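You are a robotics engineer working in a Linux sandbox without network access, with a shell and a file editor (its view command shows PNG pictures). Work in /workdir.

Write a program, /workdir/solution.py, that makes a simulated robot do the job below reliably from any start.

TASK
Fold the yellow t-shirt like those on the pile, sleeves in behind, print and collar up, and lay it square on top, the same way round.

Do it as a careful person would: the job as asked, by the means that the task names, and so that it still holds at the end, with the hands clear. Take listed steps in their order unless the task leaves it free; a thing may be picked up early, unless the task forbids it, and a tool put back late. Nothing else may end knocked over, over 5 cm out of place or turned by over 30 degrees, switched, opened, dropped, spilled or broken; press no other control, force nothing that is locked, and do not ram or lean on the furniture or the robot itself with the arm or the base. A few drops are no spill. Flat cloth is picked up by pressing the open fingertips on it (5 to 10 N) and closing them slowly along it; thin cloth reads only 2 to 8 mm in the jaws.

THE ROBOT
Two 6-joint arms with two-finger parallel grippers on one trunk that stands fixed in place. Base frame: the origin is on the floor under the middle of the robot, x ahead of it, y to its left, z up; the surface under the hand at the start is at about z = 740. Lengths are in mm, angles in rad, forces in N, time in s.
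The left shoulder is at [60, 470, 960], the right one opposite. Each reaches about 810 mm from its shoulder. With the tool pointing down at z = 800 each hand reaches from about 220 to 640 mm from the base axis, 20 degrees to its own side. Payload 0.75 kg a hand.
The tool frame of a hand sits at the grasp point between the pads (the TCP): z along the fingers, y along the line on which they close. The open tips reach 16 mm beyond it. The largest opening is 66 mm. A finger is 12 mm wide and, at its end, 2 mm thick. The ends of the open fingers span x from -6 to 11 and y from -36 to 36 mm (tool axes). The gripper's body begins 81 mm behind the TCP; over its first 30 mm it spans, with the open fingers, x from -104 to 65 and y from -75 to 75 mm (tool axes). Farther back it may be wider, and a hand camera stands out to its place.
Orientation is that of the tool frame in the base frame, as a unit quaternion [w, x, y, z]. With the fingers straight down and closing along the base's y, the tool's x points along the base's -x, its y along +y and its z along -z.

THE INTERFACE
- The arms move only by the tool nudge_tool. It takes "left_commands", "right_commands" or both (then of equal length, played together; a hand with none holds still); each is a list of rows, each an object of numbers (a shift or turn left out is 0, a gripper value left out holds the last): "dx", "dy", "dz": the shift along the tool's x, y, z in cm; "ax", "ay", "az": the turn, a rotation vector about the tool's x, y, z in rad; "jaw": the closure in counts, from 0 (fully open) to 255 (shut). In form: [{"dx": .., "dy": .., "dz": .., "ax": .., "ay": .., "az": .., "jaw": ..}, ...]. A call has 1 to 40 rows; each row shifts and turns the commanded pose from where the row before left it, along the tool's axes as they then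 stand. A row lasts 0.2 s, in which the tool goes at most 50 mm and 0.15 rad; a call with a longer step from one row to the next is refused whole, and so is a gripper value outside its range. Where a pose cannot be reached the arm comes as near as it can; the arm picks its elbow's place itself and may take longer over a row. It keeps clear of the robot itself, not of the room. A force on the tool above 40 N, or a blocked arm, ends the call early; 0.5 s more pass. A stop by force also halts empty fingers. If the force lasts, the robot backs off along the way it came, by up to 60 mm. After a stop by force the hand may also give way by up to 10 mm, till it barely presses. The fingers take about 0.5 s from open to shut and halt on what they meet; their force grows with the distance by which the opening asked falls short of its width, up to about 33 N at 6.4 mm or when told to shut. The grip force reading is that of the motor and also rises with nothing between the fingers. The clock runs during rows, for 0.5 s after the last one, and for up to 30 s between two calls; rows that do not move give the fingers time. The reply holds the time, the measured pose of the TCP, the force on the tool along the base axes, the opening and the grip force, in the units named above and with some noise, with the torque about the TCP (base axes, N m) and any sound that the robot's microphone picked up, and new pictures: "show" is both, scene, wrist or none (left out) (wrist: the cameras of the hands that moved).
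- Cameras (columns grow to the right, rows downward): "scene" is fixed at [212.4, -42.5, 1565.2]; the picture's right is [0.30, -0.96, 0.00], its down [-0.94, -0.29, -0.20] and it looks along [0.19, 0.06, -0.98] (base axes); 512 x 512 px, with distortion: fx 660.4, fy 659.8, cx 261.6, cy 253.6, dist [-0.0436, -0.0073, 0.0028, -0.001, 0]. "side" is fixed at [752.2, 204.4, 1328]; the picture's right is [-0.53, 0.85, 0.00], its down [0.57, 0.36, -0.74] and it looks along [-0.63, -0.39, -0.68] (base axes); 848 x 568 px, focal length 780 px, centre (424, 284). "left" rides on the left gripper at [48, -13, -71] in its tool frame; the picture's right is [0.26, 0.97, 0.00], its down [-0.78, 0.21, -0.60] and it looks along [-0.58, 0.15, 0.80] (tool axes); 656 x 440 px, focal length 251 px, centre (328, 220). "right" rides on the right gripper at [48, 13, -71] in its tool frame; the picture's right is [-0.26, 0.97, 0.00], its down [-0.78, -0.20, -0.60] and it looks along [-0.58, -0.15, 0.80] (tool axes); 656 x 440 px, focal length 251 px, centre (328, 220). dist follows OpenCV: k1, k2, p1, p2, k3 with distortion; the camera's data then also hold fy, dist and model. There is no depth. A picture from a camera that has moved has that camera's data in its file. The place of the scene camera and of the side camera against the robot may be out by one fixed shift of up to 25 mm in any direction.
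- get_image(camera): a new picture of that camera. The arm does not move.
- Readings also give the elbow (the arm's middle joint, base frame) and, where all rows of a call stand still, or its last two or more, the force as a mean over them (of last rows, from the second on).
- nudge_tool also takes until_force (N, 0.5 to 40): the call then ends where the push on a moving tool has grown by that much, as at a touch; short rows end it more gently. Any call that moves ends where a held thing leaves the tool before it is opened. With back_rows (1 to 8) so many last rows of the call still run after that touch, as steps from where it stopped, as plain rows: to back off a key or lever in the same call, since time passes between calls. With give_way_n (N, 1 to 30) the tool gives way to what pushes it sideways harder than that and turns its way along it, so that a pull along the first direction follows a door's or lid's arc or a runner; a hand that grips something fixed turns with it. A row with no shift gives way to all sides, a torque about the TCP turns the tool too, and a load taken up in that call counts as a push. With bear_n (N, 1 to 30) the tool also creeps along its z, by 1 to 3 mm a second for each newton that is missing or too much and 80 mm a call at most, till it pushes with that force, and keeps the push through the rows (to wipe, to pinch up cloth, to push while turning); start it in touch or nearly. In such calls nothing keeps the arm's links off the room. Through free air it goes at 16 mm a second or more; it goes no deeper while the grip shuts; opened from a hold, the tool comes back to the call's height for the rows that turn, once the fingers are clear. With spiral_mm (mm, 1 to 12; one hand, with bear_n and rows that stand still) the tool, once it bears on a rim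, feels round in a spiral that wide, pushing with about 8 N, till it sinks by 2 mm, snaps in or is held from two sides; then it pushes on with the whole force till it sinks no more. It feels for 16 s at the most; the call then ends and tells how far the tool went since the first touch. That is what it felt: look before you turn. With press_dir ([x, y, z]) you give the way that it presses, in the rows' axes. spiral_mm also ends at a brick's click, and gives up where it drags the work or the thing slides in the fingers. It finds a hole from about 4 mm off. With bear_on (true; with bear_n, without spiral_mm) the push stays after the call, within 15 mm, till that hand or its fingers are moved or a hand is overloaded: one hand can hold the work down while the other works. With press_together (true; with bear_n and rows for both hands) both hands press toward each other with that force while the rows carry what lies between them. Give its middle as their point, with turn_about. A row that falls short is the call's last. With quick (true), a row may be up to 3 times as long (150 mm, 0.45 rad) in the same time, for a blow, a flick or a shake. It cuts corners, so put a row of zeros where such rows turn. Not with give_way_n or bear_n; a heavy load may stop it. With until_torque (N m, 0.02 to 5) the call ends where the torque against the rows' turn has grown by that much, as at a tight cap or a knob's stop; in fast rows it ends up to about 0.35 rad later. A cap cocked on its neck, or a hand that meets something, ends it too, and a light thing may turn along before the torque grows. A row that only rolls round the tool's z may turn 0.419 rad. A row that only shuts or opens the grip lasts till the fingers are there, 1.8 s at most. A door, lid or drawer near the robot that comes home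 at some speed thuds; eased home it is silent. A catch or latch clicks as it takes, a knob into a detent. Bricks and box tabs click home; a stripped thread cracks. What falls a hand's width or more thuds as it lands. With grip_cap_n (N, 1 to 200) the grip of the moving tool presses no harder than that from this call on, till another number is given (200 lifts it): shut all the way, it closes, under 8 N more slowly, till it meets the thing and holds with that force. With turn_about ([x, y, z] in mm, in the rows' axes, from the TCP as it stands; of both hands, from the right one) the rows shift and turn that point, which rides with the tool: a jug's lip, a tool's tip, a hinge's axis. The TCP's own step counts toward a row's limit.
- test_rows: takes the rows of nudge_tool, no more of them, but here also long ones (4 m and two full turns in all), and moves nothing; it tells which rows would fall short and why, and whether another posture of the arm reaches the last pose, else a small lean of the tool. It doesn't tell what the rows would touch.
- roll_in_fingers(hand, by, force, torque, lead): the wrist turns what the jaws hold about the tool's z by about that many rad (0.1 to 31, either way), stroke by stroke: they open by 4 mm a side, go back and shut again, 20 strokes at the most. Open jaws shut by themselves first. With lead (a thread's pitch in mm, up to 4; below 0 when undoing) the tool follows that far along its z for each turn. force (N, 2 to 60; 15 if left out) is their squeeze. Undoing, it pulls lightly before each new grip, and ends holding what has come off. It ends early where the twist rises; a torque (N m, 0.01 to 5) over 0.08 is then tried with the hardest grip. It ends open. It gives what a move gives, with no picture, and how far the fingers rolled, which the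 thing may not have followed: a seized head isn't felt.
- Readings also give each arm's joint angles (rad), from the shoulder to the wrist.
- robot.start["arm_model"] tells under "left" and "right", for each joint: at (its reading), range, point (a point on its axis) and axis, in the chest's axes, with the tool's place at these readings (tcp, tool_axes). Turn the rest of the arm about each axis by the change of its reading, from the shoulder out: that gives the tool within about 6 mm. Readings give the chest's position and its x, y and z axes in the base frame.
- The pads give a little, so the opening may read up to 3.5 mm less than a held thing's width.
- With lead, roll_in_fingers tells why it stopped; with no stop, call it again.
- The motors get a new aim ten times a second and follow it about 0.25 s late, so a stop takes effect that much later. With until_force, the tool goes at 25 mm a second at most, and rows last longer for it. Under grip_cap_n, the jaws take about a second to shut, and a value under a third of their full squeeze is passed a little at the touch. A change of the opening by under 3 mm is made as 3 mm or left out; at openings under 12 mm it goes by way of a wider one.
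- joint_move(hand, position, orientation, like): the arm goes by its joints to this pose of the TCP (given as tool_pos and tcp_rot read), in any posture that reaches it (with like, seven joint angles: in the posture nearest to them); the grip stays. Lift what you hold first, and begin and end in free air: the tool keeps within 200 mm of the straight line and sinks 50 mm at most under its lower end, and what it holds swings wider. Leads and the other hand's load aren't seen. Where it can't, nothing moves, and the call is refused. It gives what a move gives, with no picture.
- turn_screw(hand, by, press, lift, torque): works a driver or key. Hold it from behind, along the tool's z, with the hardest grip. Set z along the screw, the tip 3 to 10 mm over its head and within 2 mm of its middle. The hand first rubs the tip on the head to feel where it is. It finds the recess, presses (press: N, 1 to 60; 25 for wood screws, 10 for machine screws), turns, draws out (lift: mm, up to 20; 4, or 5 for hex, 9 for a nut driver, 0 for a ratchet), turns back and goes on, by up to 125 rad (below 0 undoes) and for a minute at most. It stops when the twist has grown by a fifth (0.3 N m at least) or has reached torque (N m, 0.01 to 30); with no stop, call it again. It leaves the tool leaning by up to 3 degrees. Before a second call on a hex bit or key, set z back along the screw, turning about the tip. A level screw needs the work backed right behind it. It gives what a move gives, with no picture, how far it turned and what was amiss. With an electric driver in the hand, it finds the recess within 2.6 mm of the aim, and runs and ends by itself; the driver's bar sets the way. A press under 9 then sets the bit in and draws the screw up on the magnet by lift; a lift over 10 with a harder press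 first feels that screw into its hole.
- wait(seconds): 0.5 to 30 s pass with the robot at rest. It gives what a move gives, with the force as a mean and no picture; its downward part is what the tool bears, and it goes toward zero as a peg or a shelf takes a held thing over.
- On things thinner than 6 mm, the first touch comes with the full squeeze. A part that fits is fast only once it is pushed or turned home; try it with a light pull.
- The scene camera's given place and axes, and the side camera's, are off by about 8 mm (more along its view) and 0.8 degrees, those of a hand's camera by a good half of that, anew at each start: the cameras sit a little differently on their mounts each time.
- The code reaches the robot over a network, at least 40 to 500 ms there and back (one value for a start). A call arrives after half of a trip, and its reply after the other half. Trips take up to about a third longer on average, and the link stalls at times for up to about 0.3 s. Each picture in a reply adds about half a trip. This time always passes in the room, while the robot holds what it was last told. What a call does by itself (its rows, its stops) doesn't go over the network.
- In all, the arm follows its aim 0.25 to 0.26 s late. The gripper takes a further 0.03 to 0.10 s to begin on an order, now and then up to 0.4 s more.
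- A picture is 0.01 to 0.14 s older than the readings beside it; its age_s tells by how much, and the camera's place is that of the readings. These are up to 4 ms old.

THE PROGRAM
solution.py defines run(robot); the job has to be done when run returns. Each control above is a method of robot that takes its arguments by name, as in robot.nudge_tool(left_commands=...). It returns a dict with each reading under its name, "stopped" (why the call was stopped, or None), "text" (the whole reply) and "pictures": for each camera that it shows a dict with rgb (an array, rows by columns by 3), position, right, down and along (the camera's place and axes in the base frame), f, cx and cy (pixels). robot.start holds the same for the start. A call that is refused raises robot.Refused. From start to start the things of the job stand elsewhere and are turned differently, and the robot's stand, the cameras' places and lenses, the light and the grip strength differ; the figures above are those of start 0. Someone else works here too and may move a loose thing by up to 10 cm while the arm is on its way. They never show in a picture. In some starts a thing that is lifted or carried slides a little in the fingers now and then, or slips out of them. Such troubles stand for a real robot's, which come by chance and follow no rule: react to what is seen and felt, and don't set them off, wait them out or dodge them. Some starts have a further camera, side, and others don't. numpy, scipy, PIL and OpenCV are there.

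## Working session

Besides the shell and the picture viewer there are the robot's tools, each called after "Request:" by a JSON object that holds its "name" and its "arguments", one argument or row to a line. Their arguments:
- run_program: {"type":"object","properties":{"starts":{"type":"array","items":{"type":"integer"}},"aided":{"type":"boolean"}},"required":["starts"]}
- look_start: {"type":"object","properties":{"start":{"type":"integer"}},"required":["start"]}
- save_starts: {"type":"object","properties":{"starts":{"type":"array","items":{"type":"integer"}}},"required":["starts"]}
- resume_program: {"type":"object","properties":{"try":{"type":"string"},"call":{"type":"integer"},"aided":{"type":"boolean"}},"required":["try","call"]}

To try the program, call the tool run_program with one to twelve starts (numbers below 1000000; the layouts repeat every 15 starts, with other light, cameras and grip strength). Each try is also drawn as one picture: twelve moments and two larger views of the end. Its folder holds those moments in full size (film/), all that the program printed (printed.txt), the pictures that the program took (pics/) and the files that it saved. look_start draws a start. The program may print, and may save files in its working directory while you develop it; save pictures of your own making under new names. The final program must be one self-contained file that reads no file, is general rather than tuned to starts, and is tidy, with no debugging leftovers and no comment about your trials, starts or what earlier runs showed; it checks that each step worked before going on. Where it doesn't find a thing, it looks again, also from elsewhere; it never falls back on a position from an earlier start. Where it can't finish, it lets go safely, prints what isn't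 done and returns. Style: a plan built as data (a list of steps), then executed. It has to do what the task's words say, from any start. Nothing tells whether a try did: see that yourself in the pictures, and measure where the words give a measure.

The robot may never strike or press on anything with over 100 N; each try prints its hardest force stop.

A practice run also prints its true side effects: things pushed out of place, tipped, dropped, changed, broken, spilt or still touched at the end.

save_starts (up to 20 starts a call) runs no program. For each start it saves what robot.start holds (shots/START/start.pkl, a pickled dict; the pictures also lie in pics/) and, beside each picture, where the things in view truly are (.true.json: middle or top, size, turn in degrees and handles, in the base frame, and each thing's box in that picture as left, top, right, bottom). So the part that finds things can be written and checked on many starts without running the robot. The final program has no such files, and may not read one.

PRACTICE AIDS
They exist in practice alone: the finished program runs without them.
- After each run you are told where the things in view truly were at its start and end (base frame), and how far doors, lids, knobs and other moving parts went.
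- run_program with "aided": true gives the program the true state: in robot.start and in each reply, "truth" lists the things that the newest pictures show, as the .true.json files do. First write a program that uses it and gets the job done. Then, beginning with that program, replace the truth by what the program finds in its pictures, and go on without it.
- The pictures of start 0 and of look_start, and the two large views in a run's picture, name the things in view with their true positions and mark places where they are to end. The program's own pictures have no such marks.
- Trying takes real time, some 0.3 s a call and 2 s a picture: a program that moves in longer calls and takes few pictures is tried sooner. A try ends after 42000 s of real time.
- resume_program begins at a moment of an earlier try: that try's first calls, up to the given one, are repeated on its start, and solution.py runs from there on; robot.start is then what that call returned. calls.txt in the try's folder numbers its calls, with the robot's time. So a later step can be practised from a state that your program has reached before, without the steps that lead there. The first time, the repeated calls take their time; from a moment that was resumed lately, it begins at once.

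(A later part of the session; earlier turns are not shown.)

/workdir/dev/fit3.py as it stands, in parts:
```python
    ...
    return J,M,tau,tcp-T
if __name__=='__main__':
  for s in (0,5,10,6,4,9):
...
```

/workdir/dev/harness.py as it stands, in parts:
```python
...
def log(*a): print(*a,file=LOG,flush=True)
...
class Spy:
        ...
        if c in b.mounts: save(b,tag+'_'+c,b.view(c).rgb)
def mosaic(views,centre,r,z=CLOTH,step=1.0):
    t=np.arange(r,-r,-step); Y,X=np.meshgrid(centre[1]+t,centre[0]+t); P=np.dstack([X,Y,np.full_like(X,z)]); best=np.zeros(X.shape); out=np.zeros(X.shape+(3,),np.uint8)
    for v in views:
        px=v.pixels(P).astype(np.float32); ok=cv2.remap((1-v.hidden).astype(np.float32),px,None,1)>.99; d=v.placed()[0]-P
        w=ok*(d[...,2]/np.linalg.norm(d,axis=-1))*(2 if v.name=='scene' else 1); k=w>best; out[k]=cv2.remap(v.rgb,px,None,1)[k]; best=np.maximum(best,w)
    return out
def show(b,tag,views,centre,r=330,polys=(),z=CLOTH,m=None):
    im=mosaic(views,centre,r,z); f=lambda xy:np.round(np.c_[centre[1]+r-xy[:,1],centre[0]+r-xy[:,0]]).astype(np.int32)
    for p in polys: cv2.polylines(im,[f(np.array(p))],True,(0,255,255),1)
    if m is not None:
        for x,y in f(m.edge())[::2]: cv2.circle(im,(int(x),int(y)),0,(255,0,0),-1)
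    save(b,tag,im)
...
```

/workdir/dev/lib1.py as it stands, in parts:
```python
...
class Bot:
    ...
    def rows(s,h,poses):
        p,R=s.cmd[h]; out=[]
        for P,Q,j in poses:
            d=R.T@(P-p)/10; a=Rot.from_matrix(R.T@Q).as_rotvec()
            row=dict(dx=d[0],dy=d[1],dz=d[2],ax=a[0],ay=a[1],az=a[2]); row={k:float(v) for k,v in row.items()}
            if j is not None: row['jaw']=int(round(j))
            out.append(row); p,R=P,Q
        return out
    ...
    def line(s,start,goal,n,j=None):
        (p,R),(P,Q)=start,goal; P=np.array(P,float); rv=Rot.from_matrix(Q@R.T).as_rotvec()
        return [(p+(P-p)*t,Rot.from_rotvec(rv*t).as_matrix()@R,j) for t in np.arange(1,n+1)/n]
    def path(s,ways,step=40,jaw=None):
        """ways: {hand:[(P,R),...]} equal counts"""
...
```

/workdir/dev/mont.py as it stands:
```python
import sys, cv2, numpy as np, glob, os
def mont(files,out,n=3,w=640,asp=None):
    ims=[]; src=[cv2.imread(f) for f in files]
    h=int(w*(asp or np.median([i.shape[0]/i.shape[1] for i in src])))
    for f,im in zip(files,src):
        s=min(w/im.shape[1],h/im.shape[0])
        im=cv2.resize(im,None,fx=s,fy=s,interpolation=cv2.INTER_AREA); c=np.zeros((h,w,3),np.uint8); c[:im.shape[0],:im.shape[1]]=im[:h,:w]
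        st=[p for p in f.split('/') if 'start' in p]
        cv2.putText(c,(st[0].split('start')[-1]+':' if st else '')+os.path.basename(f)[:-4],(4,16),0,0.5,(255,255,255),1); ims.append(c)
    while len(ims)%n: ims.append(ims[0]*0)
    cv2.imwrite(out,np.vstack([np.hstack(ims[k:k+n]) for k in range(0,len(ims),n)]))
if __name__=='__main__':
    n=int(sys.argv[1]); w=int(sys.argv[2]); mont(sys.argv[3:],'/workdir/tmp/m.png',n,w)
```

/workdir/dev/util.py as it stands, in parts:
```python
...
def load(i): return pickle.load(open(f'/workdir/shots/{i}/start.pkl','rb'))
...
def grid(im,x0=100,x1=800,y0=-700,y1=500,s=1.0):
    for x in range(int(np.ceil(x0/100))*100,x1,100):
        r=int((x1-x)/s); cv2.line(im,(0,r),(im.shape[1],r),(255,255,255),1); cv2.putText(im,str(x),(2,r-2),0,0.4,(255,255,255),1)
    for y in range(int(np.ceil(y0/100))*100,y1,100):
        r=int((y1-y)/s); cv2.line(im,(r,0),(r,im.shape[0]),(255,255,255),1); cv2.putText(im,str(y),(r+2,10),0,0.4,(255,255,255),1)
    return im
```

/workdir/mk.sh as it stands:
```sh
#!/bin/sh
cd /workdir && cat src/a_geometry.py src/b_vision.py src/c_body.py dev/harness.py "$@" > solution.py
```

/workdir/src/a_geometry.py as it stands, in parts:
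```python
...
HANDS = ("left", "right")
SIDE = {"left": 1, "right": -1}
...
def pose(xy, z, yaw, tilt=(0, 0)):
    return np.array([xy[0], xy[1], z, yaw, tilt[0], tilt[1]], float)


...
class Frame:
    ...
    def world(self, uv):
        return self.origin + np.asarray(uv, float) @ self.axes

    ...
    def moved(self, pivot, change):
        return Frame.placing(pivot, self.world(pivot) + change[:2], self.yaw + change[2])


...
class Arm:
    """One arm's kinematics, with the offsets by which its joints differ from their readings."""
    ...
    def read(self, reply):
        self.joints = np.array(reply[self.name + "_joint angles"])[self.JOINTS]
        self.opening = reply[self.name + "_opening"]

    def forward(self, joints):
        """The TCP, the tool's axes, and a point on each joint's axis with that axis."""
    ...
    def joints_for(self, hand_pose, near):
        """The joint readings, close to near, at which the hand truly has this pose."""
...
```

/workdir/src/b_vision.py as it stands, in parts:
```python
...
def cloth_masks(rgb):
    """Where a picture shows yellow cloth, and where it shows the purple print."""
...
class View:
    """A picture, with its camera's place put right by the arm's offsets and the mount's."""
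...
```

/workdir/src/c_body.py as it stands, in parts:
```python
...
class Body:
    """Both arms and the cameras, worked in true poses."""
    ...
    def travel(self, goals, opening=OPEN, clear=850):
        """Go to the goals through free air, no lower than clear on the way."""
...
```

```bash
cd /workdir && cat > dev/k1.py <<'E'
import pickle,numpy as np,sys,cv2
import matplotlib; matplotlib.use('Agg'); import matplotlib.pyplot as plt
S={}; exec(open('src/a_geometry.py').read(),S); np.set_printoptions(precision=2,suppress=True,linewidth=200)
fig,ax=plt.subplots(4,6,figsize=(20,12))
for r,(s,h) in enumerate([(1,'left'),(1,'right'),(2,'left'),(6,'right')]):
    d=pickle.load(open(f'runs/010_start{s}/d.pkl','rb')); a=S['Arm'].__new__(S['Arm']); a.__dict__.update(d['arms'][h]); X=[];Y=[];T=[]
    for e in d['D']:
        if e['tag'] in('bear','after','up','down'): continue
        q=e[h]['q']; tcp,tool,P,A=a.forward(q); J=np.c_[np.cross(A,(tcp-P)/1000),A]; tau=-J@np.r_[e[h]['F'],e[h]['T']]
        X.append(np.degrees(e[h]['c']-q)); Y.append(tau); T.append(e['tag'])
    X,Y,T=map(np.array,(X,Y,T))
    for j in range(6):
        for t,c in dict(start='k',move='r',hold='b',small='g',press='m',above='c',pre='m').items(): ax[r,j].plot(X[T==t,j],Y[T==t,j],'.',color=c)
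        ax[r,j].grid(); ax[r,j].set_title(f'{s}{h} j{j}')
plt.tight_layout(); plt.savefig('tmp/m.png',dpi=80)
E
python3 dev/k1.py; grep -A60 '^#7[0-9]' runs/010_start1/log.txt | cut -c1-20,55-140 | tail -n 28; python3 -c "
import pickle
d=pickle.load(open('runs/010_start1/d.pkl','rb'))['D']
print([e['text'] for e in d if e['tag']=='bear'][0])"
```

```text
#70 t=122 w=8946 _ru> l [440.  250.6 882.6  14.5  -9.4  -1.5] e[-5.6 -1.9 -8.4] Fz-2.5 o65.9 | r [ 327.7 -
#71 t=123 w=8947 _ru> l [446.2 259.2 892.   12.5  -7.1   0.5] e[-3.6  1.1 -9.5] Fz-2.6 o65.9 | r [ 321.9 -
#74 t=130 w=8952 _ru> l [403.  393.3 756.6   0.5   0.3  -0.9] e[ 3.  -6.7  1.6] Fz2.2 o28.0
#75 t=131 w=8953 _ru> l [403.6 393.  747.5   0.6   0.4  -0.9] e[ 3.6 -7.   2.5] Fz2.5 o28.0
#76 t=133 w=8955 _ru> l [403.1 393.2 743.    0.5   0.4  -0.9] e[ 3.1 -6.8  3. ] Fz1.2 o28.0
#77 t=134 w=8957 _ru> l [402.2 393.4 740.4   0.3   0.2  -0.9] e[ 2.2 -6.6  4.4] Fz8.1 o27.9
#78 t=136 w=8959 _ru> l [402.6 393.1 740.4   0.3   0.3  -1. ] e[ 2.6 -6.9  8.4] Fz20.8 o27.6
#79 t=137 w=8961 _ru> l [403.  393.  740.4   0.2   0.4  -1. ] e[ 3.  -7.  12.4] Fz29.3 o27.4
#82 t=141 w=8964 _ru> l [333.  326.6 760.5   0.2   0.5  -1. ] e[ 3.  -3.4  5.5] Fz2.5 o28.0
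#83 t=143 w=8965 _ru> l [332.7 326.7 750.7   0.2   0.5  -1. ] e[ 2.7 -3.3  5.7] Fz2.9 o28.0
#84 t=144 w=8966 _ru> l [332.  327.2 744.3   0.2   0.3  -0.9] e[ 2.  -2.8  4.3] Fz2.6 o28.0
#85 t=146 w=8967 _ru> l [331.8 327.2 740.3   0.3   0.2  -0.9] e[ 1.8 -2.8  4.3] Fz7.1 o28.1
#86 t=147 w=8968 _ru> l [332.  326.7 740.3   0.3   0.3  -0.9] e[ 2.  -3.3  8.3] Fz23.0 o28.6
#89 t=152 w=8972 _ru> l [560.3 415.  757.6   0.6   0.1  -1.1] e[ 0.3 -5.   2.6] Fz2.5 o28.0
#90 t=153 w=8973 _ru> l [560.  414.  747.5   0.5   0.1  -1.1] e[ 0.  -6.   2.5] Fz3.0 o28.0
#91 t=155 w=8974 _ru> l [559.9 414.1 742.2   0.5   0.1  -1.1] e[-0.1 -5.9  2.2] Fz2.7 o28.0
#92 t=156 w=8975 _ru> l [559.4 414.1 740.2   0.5  -0.   -1.1] e[-0.5 -5.9  4.2] Fz7.3 o27.9
#93 t=158 w=8976 _ru> l [559.7 414.1 740.2   0.4   0.   -1.1] e[-0.3 -5.9  8.2] Fz11.3 o27.9
#94 t=159 w=8977 _ru> l [560.2 415.1 740.5   0.3   0.1  -1.1] e[ 0.2 -4.9 12.5] Fz19.0 o27.7
#95 t=160 w=8979 _ru> l [559.7 415.1 739.5   0.3  -0.   -1.1] e[-0.3 -4.9 14.5] Fz24.1 o27.6
#96 t=162 w=8980 _ru> l [553.5 415.7 740.6   0.3  -1.7  -0.9] e[ -6.5  -4.3 -14.4] Fz-3.7 o28.0
#97 t=164 w=8982 _ru1 740.    0.2  -0.2  -1.1] e[ -0.7  -5.9 -15. ] Fz11.5 o27.9
#98 t=166 w=8983 _ru1 740.    0.2  -0.2  -1.1] e[ -0.7  -5.9 -15. ] Fz11.4 o27.9
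#99 t=167 w=8984 <mo9.6   0.2  -1.9  -1. ] e[ -6.8  -4.5 -35.4] Fz-3.0 o28.0
#100 t=168 w=8985 <m76.    0.3  -0.   -1.1] e[  0.6  -5.2 -19. ] Fz1.6 o28.0
time_s: 164.5
left_tool_pos: [559.5, 415.0, 756.3]
left_tcp_rot: [-0.002, -0.002, 1.0, -0.01]
left_wrist_force: [-5.3, 1.8, 11.5]
left_mean force: [-2.71, 0.67, 5.09]
left_ft_torque: [-0.15, 0.21, -0.08]
left_opening: 27.9
left_grip_force: 0.1
left_joint angles: [0.103, 0.798, 0.0, 1.379, 0.023, 0.967, 0.093]
left_elbow: [315.1, 444.2, 1127.0]
right_tool_pos: [399.2, -200.4, 966.1]
right_tcp_rot: [0.0, -0.004, 1.0, 0.002]
right_wrist_force: [-0.1, -0.9, 0.8]
right_mean force: [-0.7, -0.6, -0.01]
right_ft_torque: [-0.03, -0.01, 0.08]
right_opening: 28.0
right_grip_force: 0.0
right_joint angles: [0.67, 0.281, 0.0, 1.511, 0.003, 1.349, 0.661]
right_elbow: [170.1, -383.0, 1231.8]
left joints allow a turn about the tool's z of: [3.142, -2.967]
chest position: [-0.4, 0.1, 960.0]
chest axes: [[1.0, 0.0, 0.0003], [0.0, 1.0, 0.0001], [-0.0003, -0.0001, 1.0]]Traceback (most recent call last):
  File "/workdir/dev/k1.py", line 2, in <module>
    import matplotlib; matplotlib.use('Agg'); import matplotlib.pyplot as plt
    ^^^^^^^^^^^^^^^^^
ModuleNotFoundError: No module named 'matplotlib'
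```

```bash
cd /workdir && cat > dev/k1.py <<'E'
import pickle,numpy as np,sys,cv2
S={}; exec(open('src/a_geometry.py').read(),S); np.set_printoptions(precision=2,suppress=True,linewidth=200)
im=np.full((4*240,6*260,3),255,np.uint8)
for r,(s,h) in enumerate([(1,'left'),(1,'right'),(2,'left'),(6,'right')]):
    d=pickle.load(open(f'runs/010_start{s}/d.pkl','rb')); a=S['Arm'].__new__(S['Arm']); a.__dict__.update(d['arms'][h]); X=[];Y=[];T=[]
    for e in d['D']:
        if e['tag'] in('bear','after','up','down'): continue
        q=e[h]['q']; tcp,tool,P,A=a.forward(q); J=np.c_[np.cross(A,(tcp-P)/1000),A]; tau=-J@np.r_[e[h]['F'],e[h]['T']]
        X.append(np.degrees(e[h]['c']-q)); Y.append(tau); T.append(e['tag'])
    X,Y,T=map(np.array,(X,Y,T))
    for j in range(6):
        o=np.array([j*260+130,r*240+120]); sx=60; sy=[40,30,30,120,120,200][j]
        cv2.line(im,(o[0]-120,o[1]),(o[0]+120,o[1]),(0,0,0)); cv2.line(im,(o[0],o[1]-110),(o[0],o[1]+110),(0,0,0))
        for k in(-1,1): cv2.line(im,(o[0]+k*sx,o[1]-110),(o[0]+k*sx,o[1]+110),(200,200,200))
        for t,c in dict(start=(0,0,0),move=(0,0,255),hold=(255,0,0),small=(0,160,0),press=(255,0,255)).items():
            for x,y in zip(X[T==t,j],Y[T==t,j]): cv2.circle(im,(int(o[0]+np.clip(x*sx,-125,125)),int(o[1]-np.clip(y*sy,-115,115))),2,c,-1)
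        cv2.putText(im,f'{s}{h} j{j} ytop={110/sy:.1f}',(j*260+5,r*240+14),0,.45,(0,0,0))
cv2.imwrite('tmp/m.png',im)
E
python3 dev/k1.py
```

```text
(no output)
```

View /workdir/tmp/m.png

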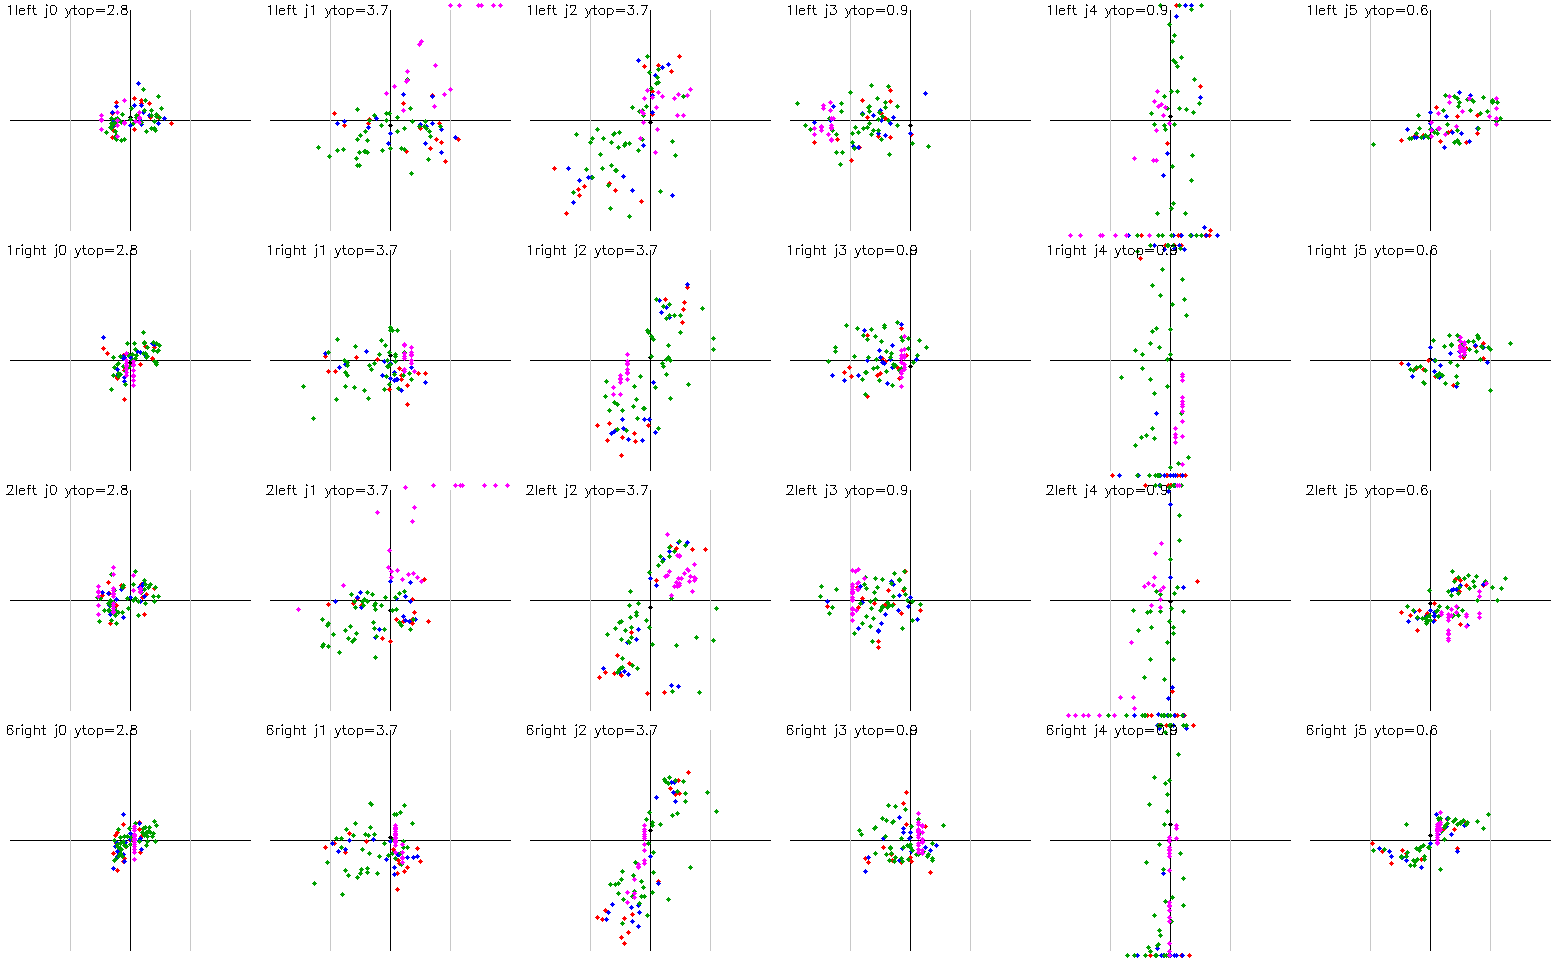

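```bash
cd /workdir && cat > dev/k2.py <<'E'
import pickle,numpy as np,sys,cv2
S={}; exec(open('src/a_geometry.py').read(),S); np.set_printoptions(precision=2,suppress=True,linewidth=200)
im=np.full((4*240,6*260,3),255,np.uint8)
for r,(s,h) in enumerate([(1,'left'),(1,'right'),(2,'left'),(6,'right')]):
    d=pickle.load(open(f'runs/010_start{s}/d.pkl','rb')); D=d['D']
    for j in range(6):
        o=np.array([j*260+130,r*240+120]); sx=40; sy=80
        cv2.line(im,(o[0]-120,o[1]),(o[0]+120,o[1]),(0,0,0)); cv2.line(im,(o[0],o[1]-110),(o[0],o[1]+110),(0,0,0)); cv2.line(im,(o[0]-55,o[1]+110),(o[0]+55,o[1]-110),(200,200,200))
        for k in(-1,1): cv2.line(im,(o[0]-120,o[1]+k*sy),(o[0]+120,o[1]+k*sy),(200,200,200))
        for p,e in zip(D,D[1:]):
            if e['tag'] not in('move','small','hold'): continue
            x=np.degrees(e[h]['c']-p[h]['q'])[j]; y=np.degrees(e[h]['c']-e[h]['q'])[j]; c=dict(move=(0,0,255),hold=(255,0,0),small=(0,160,0))[e['tag']]
            cv2.circle(im,(int(o[0]+np.clip(x*sx,-125,125)),int(o[1]-np.clip(y*sy,-115,115))),2,c,-1)
        cv2.putText(im,f'{s}{h} j{j}',(j*260+5,r*240+14),0,.45,(0,0,0))
cv2.imwrite('tmp/m.png',im)
E
python3 dev/k2.py
```

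```text
(no output)
```

View /workdir/tmp/m.png

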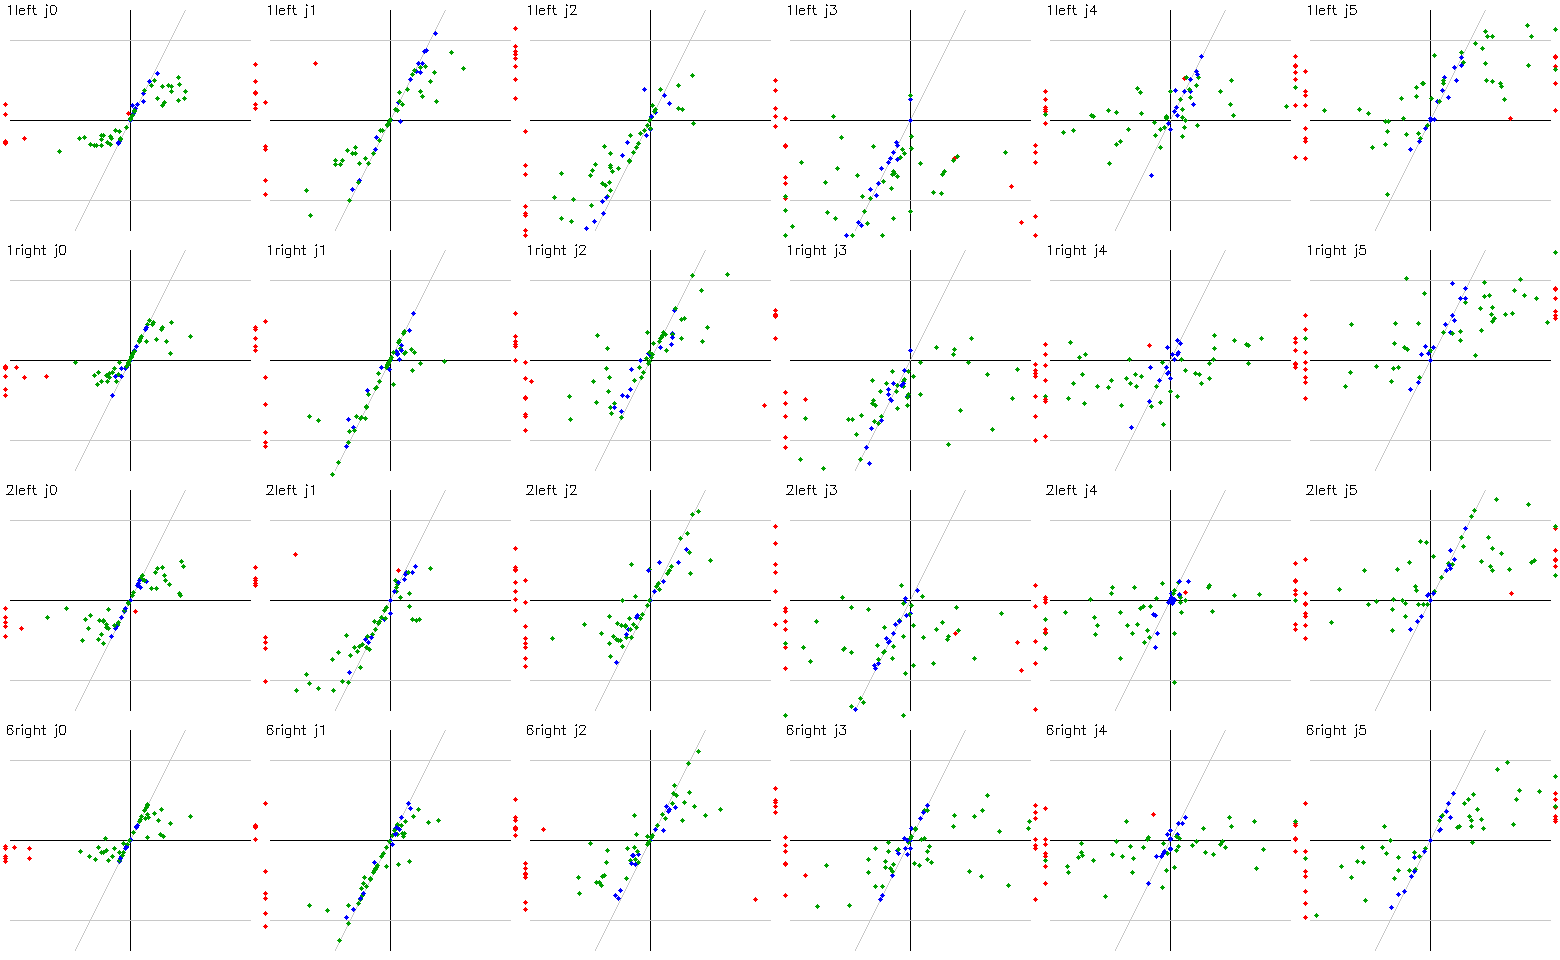

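```bash
cd /workdir && python3 dev/mont.py 4 400 runs/008_start{8,10,1,4}/s03_turned.jpg && cp tmp/m.png tmp/m1.png && python3 dev/mont.py 4 400 runs/008_start14/s{06,08,10,12,07,09,11,13}_* && python3 -c "
import cv2,numpy as np
cv2.imwrite('tmp/m.png',np.vstack([cv2.imread('tmp/m1.png'),cv2.imread('tmp/m.png')]))"; python3 -c "
import sys; sys.path.insert(0,'dev'); from util import load; import numpy as np
m=load(0)['arm_model']['right']; print(np.round(m['range'],2).tolist(), np.round(m['at'],2), np.round(m['point']).tolist())"
```

```text
[[-3.05, 3.05], [-1.82, 1.22], [0.0, 0.0], [0.03, 3.11], [-3.05, 3.05], [-1.83, 2.2], [-3.05, 3.05]] [0.71 0.15 0.   1.5  0.   1.51 0.71] [[60.0, -470.0, -48.0], [60.0, -470.0, 0.0], [60.0, -470.0, 0.0], [138.0, -402.0, 288.0], [289.0, -272.0, 271.0], [365.0, -207.0, 263.0], [363.0, -208.0, 158.0]]
```

View /workdir/tmp/m.png

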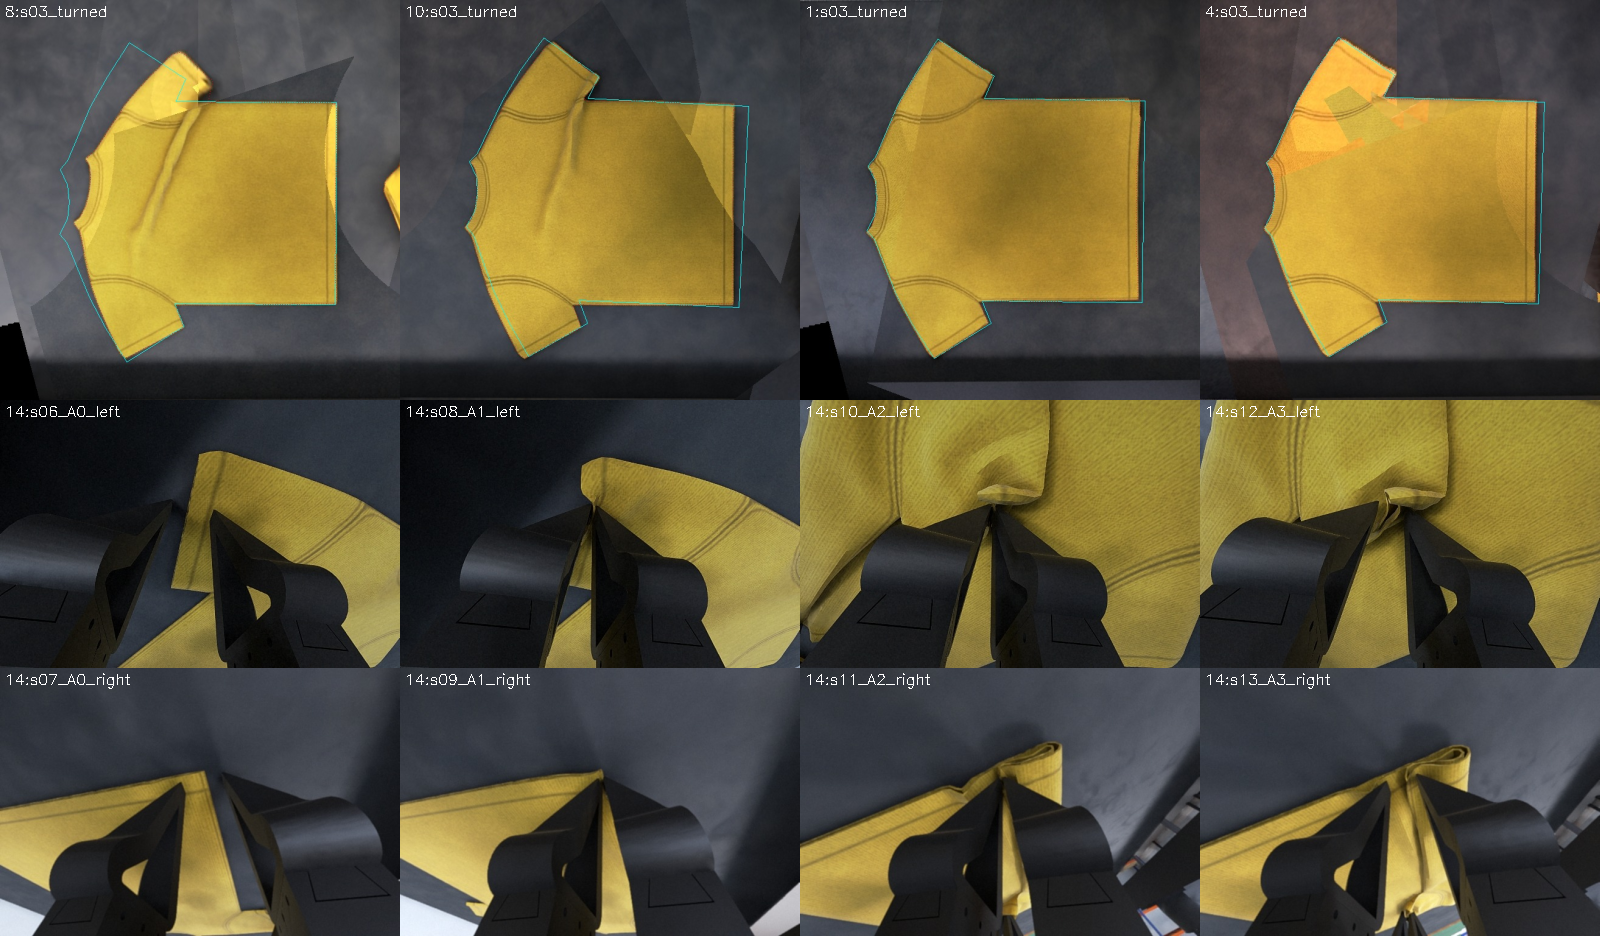

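```bash
cd /workdir && cat > dev/fem.py <<'E'
import numpy as np,cv2,scipy.sparse as sp,scipy.sparse.linalg as sl
from scipy.ndimage import gaussian_filter
S={}; exec(open('/workdir/src/a_geometry.py').read(),S); np.set_printoptions(precision=0,suppress=True,linewidth=200)
class Sheet:
    def __init__(s,poly,h=10,weight=None):
        s.h=h; u,v=np.meshgrid(np.arange(0,460,h)+h/2,np.arange(-270,270,h)+h/2,indexing='ij'); C=np.c_[u.ravel(),v.ravel()]
        s.inside=np.array([cv2.pointPolygonTest(poly.astype(np.float32),(float(a),float(b)),False)>0 for a,b in C]).reshape(u.shape); I,J=np.nonzero(s.inside); s.C=C[s.inside.ravel()]; nv=u.shape[1]+1
        n=np.c_[I*nv+J,(I+1)*nv+J,(I+1)*nv+J+1,I*nv+J+1]; un,n=np.unique(n,return_inverse=True); n=n.reshape(-1,4); s.P=np.c_[un//nv*h,un%nv*h-270.]
        nu=.3; s.D=np.array([[1,nu,0],[nu,1,0],[0,0,(1-nu)/2]])
        def B(a,b):
            dx=np.array([-(1-b),1-b,1+b,-(1+b)])/2/h; dy=np.array([-(1-a),-(1+a),1+a,1-a])/2/h; M=np.zeros((3,8)); M[0,::2]=dx; M[1,1::2]=dy; M[2,::2]=dy; M[2,1::2]=dx; return M
        g=3**-.5; Ke=sum(B(a,b).T@s.D@B(a,b) for a in(-g,g) for b in(-g,g))*h*h/4; s.B=B(0,0); s.dof=np.stack([2*n,2*n+1],-1).reshape(-1,8)
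        s.K=sp.coo_matrix((np.tile(Ke.ravel(),len(n)),(np.repeat(s.dof,8,1).ravel(),np.tile(s.dof,8).ravel()))).tocsc(); s.w=np.bincount(n.ravel())*h*h/4
    def press(s,spots):
        s.spots=np.array(spots,float); k=np.zeros(2*len(s.P))
        for p in s.spots: i=np.linalg.norm(s.P-p,axis=1).argmin(); k[2*i:2*i+2]=1e3
        s.lu=sl.splu(s.K+sp.diags(k).tocsc()); d=s.spots[1]-s.spots[0]; d/=np.linalg.norm(d); f=np.zeros((len(s.P),2))
        s.far=np.min([np.linalg.norm(s.C-p,axis=1) for p in s.spots],0)>45
    def worst(s,centre=None,way=None,sign=1):
        vel=np.tile(way,(len(s.P),1)).astype(float) if centre is None else sign*(s.P-centre)@np.array([[0,1],[-1,0.]])
        f=-vel/(np.linalg.norm(vel,axis=1)[:,None]+5*(centre is not None))*s.w[:,None]; x=s.lu.solve(f.ravel()); st=x[s.dof]@(s.D@s.B).T
        G=np.zeros(s.inside.shape+(3,)); G[s.inside]=st; G=gaussian_filter(G,(2.5,2.5,0))/gaussian_filter(s.inside*1.,2.5)[...,None].clip(.01); st=G[s.inside]
        c=-((st[:,0]+st[:,1])/2-np.hypot((st[:,0]-st[:,1])/2,st[:,2])); c=c*s.far; k=c.argmax(); return c[k],s.C[k]
if __name__=='__main__':
    sh=Sheet(S['SHIRT'])
    for spots in ([(35,-135),(315,195)],[(35,-135),(380,130)],[(35,-135),(420,40)],[(35,0),(315,195)],[(100,-140),(315,195)],[(200,-140),(315,195)],[(200,-140),(200,140)],[(35,0),(420,0)],[(35,135),(315,195)],[(35,-135),(35,135)],[(35,-135),(420,-50)]):
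        sh.press(spots); print(spots); U=range(60,400,60)
        for v in (-180,-120,-60,0,60,120): print('  v',v,np.array([sh.worst(np.array([u,v]))[0] for u in U]))
E
python3 dev/fem.py | paste - - - - - - - | cut -c1-260
```

```text
[(35, -135), (315, 195)]	  v -180 [583. 614. 626. 621. 613. 627.]	  v -120 [518. 544. 539. 518. 508. 536.]	  v -60 [422. 434. 410. 374. 370. 423.]	  v 0 [341. 464. 570. 636. 642. 581.]	  v 60 [610. 743. 845. 903. 895. 819.]	  v 120 [ 828.  957. 1050. 1094. 108
[(35, -135), (380, 130)]	  v -180 [554. 564. 566. 546. 514. 486.]	  v -120 [526. 501. 493. 460. 417. 399.]	  v -60 [463. 425. 386. 342. 378. 401.]	  v 0 [365. 321. 445. 548. 608. 613.]	  v 60 [410. 544. 660. 750. 794. 785.]	  v 120 [585. 715. 819. 891. 918. 90
[(35, -135), (420, 40)]	  v -180 [711. 705. 676. 626. 556. 500.]	  v -120 [667. 656. 607. 526. 439. 384.]	  v -60 [603. 583. 522. 420. 354. 415.]	  v 0 [511. 488. 428. 423. 503. 544.]	  v 60 [389. 395. 489. 570. 624. 645.]	  v 120 [446. 544. 624. 682. 714. 718
[(35, 0), (315, 195)]	  v -180 [383. 389. 393. 406. 450. 543.]	  v -120 [358. 351. 331. 315. 344. 439.]	  v -60 [324. 304. 257. 304. 328. 315.]	  v 0 [282. 314. 416. 483. 504. 474.]	  v 60 [388. 492. 586. 651. 668. 631.]	  v 120 [542. 641. 726. 779. 784. 744.]
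[(100, -140), (315, 195)]	  v -180 [597. 664. 698. 707. 696. 685.]	  v -120 [543. 611. 635. 628. 611. 605.]	  v -60 [444. 510. 523. 502. 481. 486.]	  v 0 [308. 361. 389. 447. 461. 421.]	  v 60 [492. 547. 607. 652. 648. 586.]	  v 120 [670. 730. 780. 806. 791. 7
[(200, -140), (315, 195)]	  v -180 [538. 692. 807. 870. 899. 899.]	  v -120 [491. 670. 790. 845. 862. 854.]	  v -60 [405. 590. 707. 759. 769. 757.]	  v 0 [306. 446. 553. 599. 608. 608.]	  v 60 [385. 377. 394. 421. 432. 412.]	  v 120 [490. 494. 510. 521. 517. 4
[(200, -140), (200, 140)]	  v -180 [310. 378. 434. 466. 483. 490.]	  v -120 [357. 380. 434. 457. 466. 471.]	  v -60 [455. 427. 403. 414. 421. 429.]	  v 0 [557. 550. 542. 525. 475. 372.]	  v 60 [634. 640. 635. 613. 546. 430.]	  v 120 [681. 686. 678. 650. 572. 4
[(35, 0), (420, 0)]	  v -180 [582. 561. 516. 461. 416. 417.]	  v -120 [573. 542. 480. 392. 308. 300.]	  v -60 [555. 523. 454. 345. 331. 374.]	  v 0 [518. 486. 419. 314. 394. 442.]	  v 60 [453. 421. 362. 361. 440. 485.]	  v 120 [363. 330. 331. 417. 486. 526.]
[(35, 135), (315, 195)]	  v -180 [212. 286. 379. 486. 626. 796.]	  v -120 [131. 164. 265. 363. 429. 577.]	  v -60 [138. 356. 545. 674. 734. 720.]	  v 0 [317. 592. 803. 940. 994. 967.]	  v 60 [ 495.  765.  982. 1123. 1176. 1145.]	  v 120 [ 655.  862. 1075. 1214
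[(35, -135), (35, 135)]	  v -180 [667. 507. 322. 220. 277. 367.]	  v -120 [966. 883. 720. 494. 309. 392.]	  v -60 [1291. 1241. 1097.  845.  524.  413.]	  v 0 [1557. 1516. 1376. 1115.  747.  428.]	  v 60 [1723. 1682. 1542. 1283.  906.  476.]	  v 120 [1782. 1732
[(35, -135), (420, -50)]	  v -180 [938. 899. 820. 699. 557. 451.]	  v -120 [922. 881. 786. 635. 447. 320.]	  v -60 [863. 821. 721. 563. 357. 372.]	  v 0 [760. 717. 623. 477. 369. 423.]	  v 60 [612. 564. 480. 410. 453. 479.]	  v 120 [430. 444. 490. 518. 535. 53
```

```bash
cd /workdir && cat > dev/fem2.py <<'E'
import sys; sys.path.insert(0,'dev'); from fem import *; import pickle,glob
Frame,MIDDLE,unit=S['Frame'],S['MIDDLE'],S['unit']
sh=Sheet(S['SHIRT']); sh.press([(35,-135),(315,195)]); pv=sh.spots.mean(0)
for s in [0,1,2,3,4,6,8,9,10,11,14]:
    A=Frame(*pickle.load(open(f'runs/008_start{s}/start.pkl','rb'))['frame']); B=Frame(*pickle.load(open(f'runs/008_start{s}/turned.pkl','rb'))['frame']); ch=np.r_[B.world(pv)-A.world(pv),B.yaw-A.yaw]; out=[]
    for t in(.1,.5,.9):
        F=A.moved(pv,ch*t); v=F.axes@ch[:2]/np.radians(ch[2]); out.append(sh.worst(pv+np.array([-v[1],v[0]]))[0])
    print(s,np.array(out),[l.split()[-1] for l in open(f'runs/008_start{s}/log.txt') if l.startswith('turned')],end=' ; ')
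print()
for spots in ([(35,-135),(315,195)],[(35,-60),(315,195)],[(30,0),(315,195)],[(30,-60),(380,130)],[(30,0),(380,130)]):
    sh.press(spots); print(spots,'translate',np.array([sh.worst(way=unit(a))[0] for a in range(0,360,20)]))
    print('    rot',sorted((round(sh.worst(np.array([u,v]))[0]),u,v) for u in range(120,330,30) for v in range(-120,31,15))[:5])
ST=S['mirrored']([(0,92),(432,92),(455.5,53.5),(440,0)]); sh=Sheet(ST)
for spots in ([(25,0),(400,0)],[(25,0),(420,0)],[(25,-60),(400,-60)],[(60,0),(380,0)],[(25,60),(400,-60)],[(100,0),(400,0)]):
    sh.press(spots); print(spots,'translate',np.array([sh.worst(way=unit(a))[0] for a in range(0,360,30)]),'cw about',np.array([sh.worst(np.array([u,0]),sign=-1)[0] for u in(0,100,200)]))
E
python3 dev/fem2.py; python3 - <<'E'
import pickle,numpy as np,cv2,sys
exec(open('/workdir/src/a_geometry.py').read()+open('/workdir/src/b_vision.py').read())
src=open('/workdir/dev/harness.py').read(); exec(src[src.index('def mosaic'):src.index('def show')])
open('/workdir/dev/dumped.py','w').write('''import pickle,numpy as np,cv2
exec(open('/workdir/src/a_geometry.py').read()+open('/workdir/src/b_vision.py').read())
_s=open('/workdir/dev/harness.py').read(); exec(_s[_s.index('def mosaic'):_s.index('def show')]); np.set_printoptions(precision=1,suppress=True,linewidth=200)
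def undump(path):
    d=pickle.load(open(path,'rb')); arms={}
    for h,a in d['arms'].items(): arms[h]=Arm.__new__(Arm); arms[h].__dict__.update(a)
    vs=[]
    for x in d['views']:
        v=View.__new__(View); v.__dict__.update(x); v.rgb=cv2.imdecode(x['rgb'],1); v.hidden=cv2.imdecode(x['hidden'],0); v.arm=arms.get(v.name); v.yellow,v.purple=cloth_masks(v.rgb); vs.append(v)
    d['views'],d['arms']=vs,arms; return d
''')
exec(open('/workdir/dev/dumped.py').read())
ims=[]
for s in (0,1,4,9):
    vs=undump(f'/workdir/runs/008_start{s}/cal.pkl')['views']+undump(f'/workdir/runs/008_start{s}/pile.pkl')['views']; im=mosaic(vs,(500,0),800,740,4.0)[60:300]
    for x in (700,800,900): cv2.line(im,(0,(1300-x)//4-60),(20,(1300-x)//4-60),(255,0,0))
    ims.append(im)
cv2.imwrite('/workdir/tmp/m.png',np.hstack(ims)[:,:,::-1])
E
```

```text
0 [939. 838. 675.] ['0.78'] ; 1 [955. 982. 909.] ['0.8'] ; 2 [678. 796. 682.] ['0.77'] ; 3 [834. 578. 370.] ['0.97'] ; 4 [608. 723. 791.] ['0.76'] ; 6 [ 939. 1024.  989.] ['0.8'] ; 8 [955. 758. 518.] ['0.69'] ; 9 [613. 780. 754.] ['0.76'] ; 10 [944. 747. 516.] ['0.54'] ; 11 [890. 721. 530.] ['0.95'] ; 14 [886. 682. 465.] ['0.82'] ; 
[(35, -135), (315, 195)] translate [1168. 1096.  896.  596.  655.  727.  723.  651.  658.  711.  725.  725.  709.  716.  733.  693.  914. 1102.]
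    rot [(361, 150, -30), (366, 120, -30), (366, 270, -60), (370, 300, -60), (371, 210, -45)]
[(35, -60), (315, 195)] translate [776. 748. 645. 529. 497. 454. 392. 444. 514. 577. 648. 713. 746. 758. 729. 636. 604. 724.]
    rot [(270, 240, -45), (284, 270, -45), (285, 270, -60), (287, 120, 0), (287, 180, -30)]
[(30, 0), (315, 195)] translate [889. 839. 700. 505. 355. 287. 311. 370. 441. 565. 702. 793. 833. 813. 728. 579. 701. 843.]
    rot [(254, 210, -75), (257, 180, -60), (264, 240, -90), (264, 270, -90), (267, 150, -45)]
[(30, -60), (380, 130)] translate [669. 614. 531. 516. 538. 518. 448. 448. 502. 528. 532. 602. 675. 688. 637. 524. 593. 662.]
    rot [(260, 150, 15), (264, 180, 0), (270, 180, -15), (272, 210, -30), (272, 240, -45)]
[(30, 0), (380, 130)] translate [700. 619. 504. 424. 373. 367. 400. 397. 458. 505. 585. 688. 739. 713. 620. 558. 666. 717.]
    rot [(248, 150, 0), (249, 180, -30), (261, 150, -15), (264, 240, -75), (265, 180, -45)]
[(25, 0), (400, 0)] translate [247. 291. 380. 434. 381. 283. 257. 283. 381. 434. 380. 291.] cw about [442. 354. 125.]
[(25, 0), (420, 0)] translate [267. 314. 431. 492. 430. 318. 293. 318. 430. 492. 431. 314.] cw about [501. 415. 162.]
[(25, -60), (400, -60)] translate [402. 409. 438. 426. 413. 421. 419. 338. 247. 227. 254. 346.] cw about [229. 198. 248.]
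[(60, 0), (380, 0)] translate [201. 218. 236. 267. 234. 217. 198. 217. 234. 267. 236. 218.] cw about [306. 297. 129.]
[(25, 60), (400, -60)] translate [494. 565. 558. 434. 304. 352. 498. 557. 556. 437. 363. 324.] cw about [458. 383. 150.]
[(100, 0), (400, 0)] translate [175. 196. 202. 204. 198. 211. 205. 211. 198. 204. 202. 196.] cw about [270. 352. 206.]
```

View /workdir/tmp/m.png

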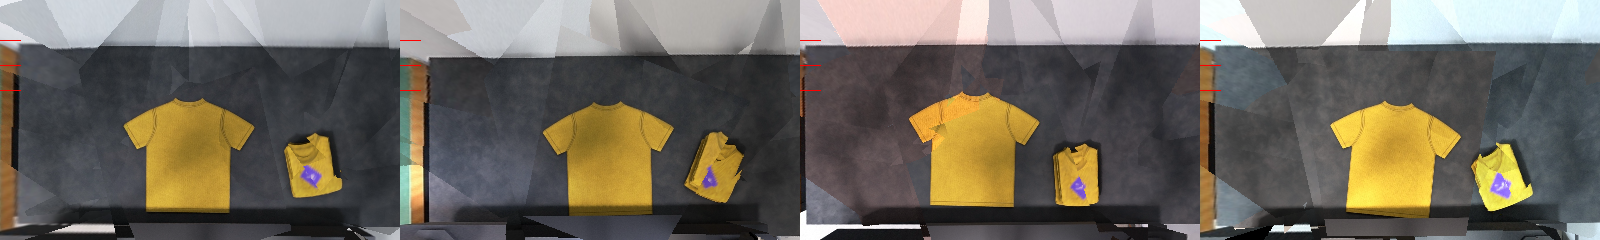

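```bash
cd /workdir && cat > dev/e9.py <<'E'
def probe(b,paths):
    C={}
    for h,path in paths.items():
        a=b.arms[h]; q=a.command; rows=[]
        for p in path:
            t,R=a.forward(q)[:2]; q=a.joints_for(p,q); t2,R2=a.forward(q)[:2]
            rows.append(dict(zip(("dx","dy","dz","ax","ay","az"),np.r_[R.T@(t2-t)/10,Rotation.from_matrix(R.T@R2).as_rotvec()].tolist())))
        C[h+'_commands']=rows
    return b.robot.test_rows(**C)['text']
def run(robot):
    b=Body(Spy(robot)); b.travel({'left':pose((400,200),1000,-90),'right':pose((400,-200),1000,90)})
    for lean in (15,22,28,34):
        P={h:[pose((x,SIDE[h]*s),z,-SIDE[h]*90,(t,-SIDE[h]*lean)) for x,s,z,t in((300,130,850,8),(276,70,743,8),(205,70,880,0),(360,70,915,0),(580,70,765,12))] for h in HANDS}
        log('half',lean,probe(b,P))
    b.travel({'left':pose((400,300),1000,-90),'right':pose((400,-400),1000,0)}); b.travel({'right':pose((400,-470),1000,-90)})
    for x in (208,235,265):
        for t in (0,12,24,36):
            log('lay',x,t,probe(b,{'right':[pose((430,-470),1050,-90),pose((x+90,-470),900,-90,(t/2,0)),pose((x,-470),812,-90,(t,0))]}))
    for t in (0,20):
        log('lay side',t,probe(b,{'right':[pose((430,-470),1050,-90,(0,-30)),pose((300,-470),900,-90,(t/2,-30)),pose((208,-470),812,-90,(t,-30))]}))
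E
./mk.sh dev/e9.py
```

```text
(no output)
```

Request:
{"name": "run_program", "arguments": {
  "starts": [5],
  "aided": true
}}

```text
start 5: the program ran to its end; ended at 20 s after 24 calls; force stops 0; side effects: none; picture: runs/011_start5/film.png
truly, at the start (base frame, mm): yellow t-shirt middle [414.0, -38.0, 742.0], its own corners (two of the hem, then the upper outer ends) [[180.0, -201.0, 742.0], [185.0, 132.0, 742.0], [533.0, 212.0, 743.0], [525.0, -292.0, 743.0]], the middle of its top edge [617.0, -42.0, 742.0], 100% lying open; folded yellow t-shirt middle [323.0, -476.0, 792.0], turned -89.0 degrees; folded yellow t-shirt middle [336.0, -476.0, 771.0], turned -88.0 degrees; folded yellow t-shirt middle [328.0, -472.0, 750.0], turned -90.0 degrees
truly, at the end (base frame, mm): yellow t-shirt middle [414.0, -38.0, 742.0], its own corners (two of the hem, then the upper outer ends) [[180.0, -201.0, 742.0], [185.0, 132.0, 742.0], [533.0, 212.0, 743.0], [525.0, -292.0, 743.0]], the middle of its top edge [617.0, -42.0, 742.0], 100% lying open; folded yellow t-shirt middle [323.0, -476.0, 792.0], turned -89.0 degrees; folded yellow t-shirt middle [336.0, -476.0, 771.0], turned -88.0 degrees; folded yellow t-shirt middle [328.0, -472.0, 750.0], turned -90.0 degrees
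```

```bash
cd /workdir && grep -v '^#' runs/011_start5/log.txt | cut -c1-420
```

```text
half 15 every row is in reach
half 22 every row is in reach
half 28 every row is in reach
half 34 every row is in reach
lay 208 0 right hand would fall short: row 3 (row 3: the arm would meet the robot's body; short by 21.0 mm and 0.0 rad; no clear posture reaches the last pose from here)
lay 208 12 right hand would fall short: row 3 (row 3: the arm would meet the robot's body; short by 36.0 mm and 0.035 rad; no clear posture reaches the last pose from here)
lay 208 24 right hand would fall short: row 3 (row 3: the arm would meet the robot's body; short by 55.0 mm and 0.087 rad; no clear posture reaches the last pose from here)
lay 208 36 right hand would fall short: row 3 (row 3: the arm would meet the robot's body; short by 71.0 mm and 0.175 rad; no clear posture reaches the last pose from here)
lay 235 0 every row is in reach
lay 235 12 right hand would fall short: row 3 (row 3: the arm would meet the robot's body; short by 19.0 mm and 0.017 rad; no clear posture reaches the last pose from here; it does with the tool turned by [0.0, 0.262, 0.0] rad about the base axes)
lay 235 24 right hand would fall short: row 3 (row 3: the arm would meet the robot's body; short by 37.0 mm and 0.052 rad; no clear posture reaches the last pose from here; it does with the tool turned by [0.0, 0.524, 0.0] rad about the base axes)
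lay 235 36 right hand would fall short: row 3 (row 3: the arm would meet the robot's body; short by 52.0 mm and 0.122 rad; no clear posture reaches the last pose from here)
lay 265 0 every row is in reach
lay 265 12 every row is in reach
lay 265 24 right hand would fall short: row 3 (row 3: the arm would meet the robot's body; short by 12.0 mm and 0.017 rad; no clear posture reaches the last pose from here; it does with the tool turned by [0.0, 0.262, 0.0] rad about the base axes)
lay 265 36 right hand would fall short: row 3 (row 3: the arm would meet the robot's body; short by 31.0 mm and 0.07 rad; no clear posture reaches the last pose from here; it does with the tool turned by [0.0, 0.524, 0.0] rad about the base axes)
lay side 0 right hand would fall short: row 3 (row 3: the arm would meet the robot's body; short by 18.0 mm and 0.0 rad; no clear posture reaches the last pose from here)
lay side 20 right hand would fall short: row 3 (row 3: the arm would meet the robot's body; short by 50.0 mm and 0.07 rad; no clear posture reaches the last pose from here)
```

```bash
cd /workdir && python3 - <<'E'
exec(open('/workdir/dev/dumped.py').read())
ims=[]
for s in (0,5,9,14):
    d=undump(f'runs/008_start{s}/pile.pkl'); vs=[v for v in d['views']]; print([v.name for v in vs])
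    t=max([t for t in d['truth'] if t['name'].startswith('folded')],key=lambda t:t['centre'][2]); P=Frame(t['centre'],t['yaw']+90); c=np.array(t['centre'][:2])
    row=[]
    for v in [v for v in vs if v.name=='right']:
        im=mosaic([v],c,170,800,1.5); xy=P.world(np.array([(1,1),(1,-1),(-1,-1),(-1,1)])*(114.5,94.5)); cv2.polylines(im,[np.round(np.c_[c[1]+170-xy[:,1],c[0]+170-xy[:,0]]/1.5).astype(np.int32)],True,(0,255,255)); row.append(im)
    ims.append(np.hstack(row))
cv2.imwrite('tmp/m.png',np.vstack(ims)[:,:,::-1])
E
```

```text
['right', 'scene', 'side', 'right', 'right', 'right', 'scene', 'side', 'right', 'right', 'right']
['right', 'scene', 'side', 'right', 'right', 'right', 'scene', 'side', 'right', 'right', 'right']
['right', 'scene', 'side', 'right', 'right', 'right', 'scene', 'side', 'right', 'right', 'right']
['right', 'scene', 'side', 'right', 'right', 'right', 'scene', 'side', 'right', 'right', 'right']
```

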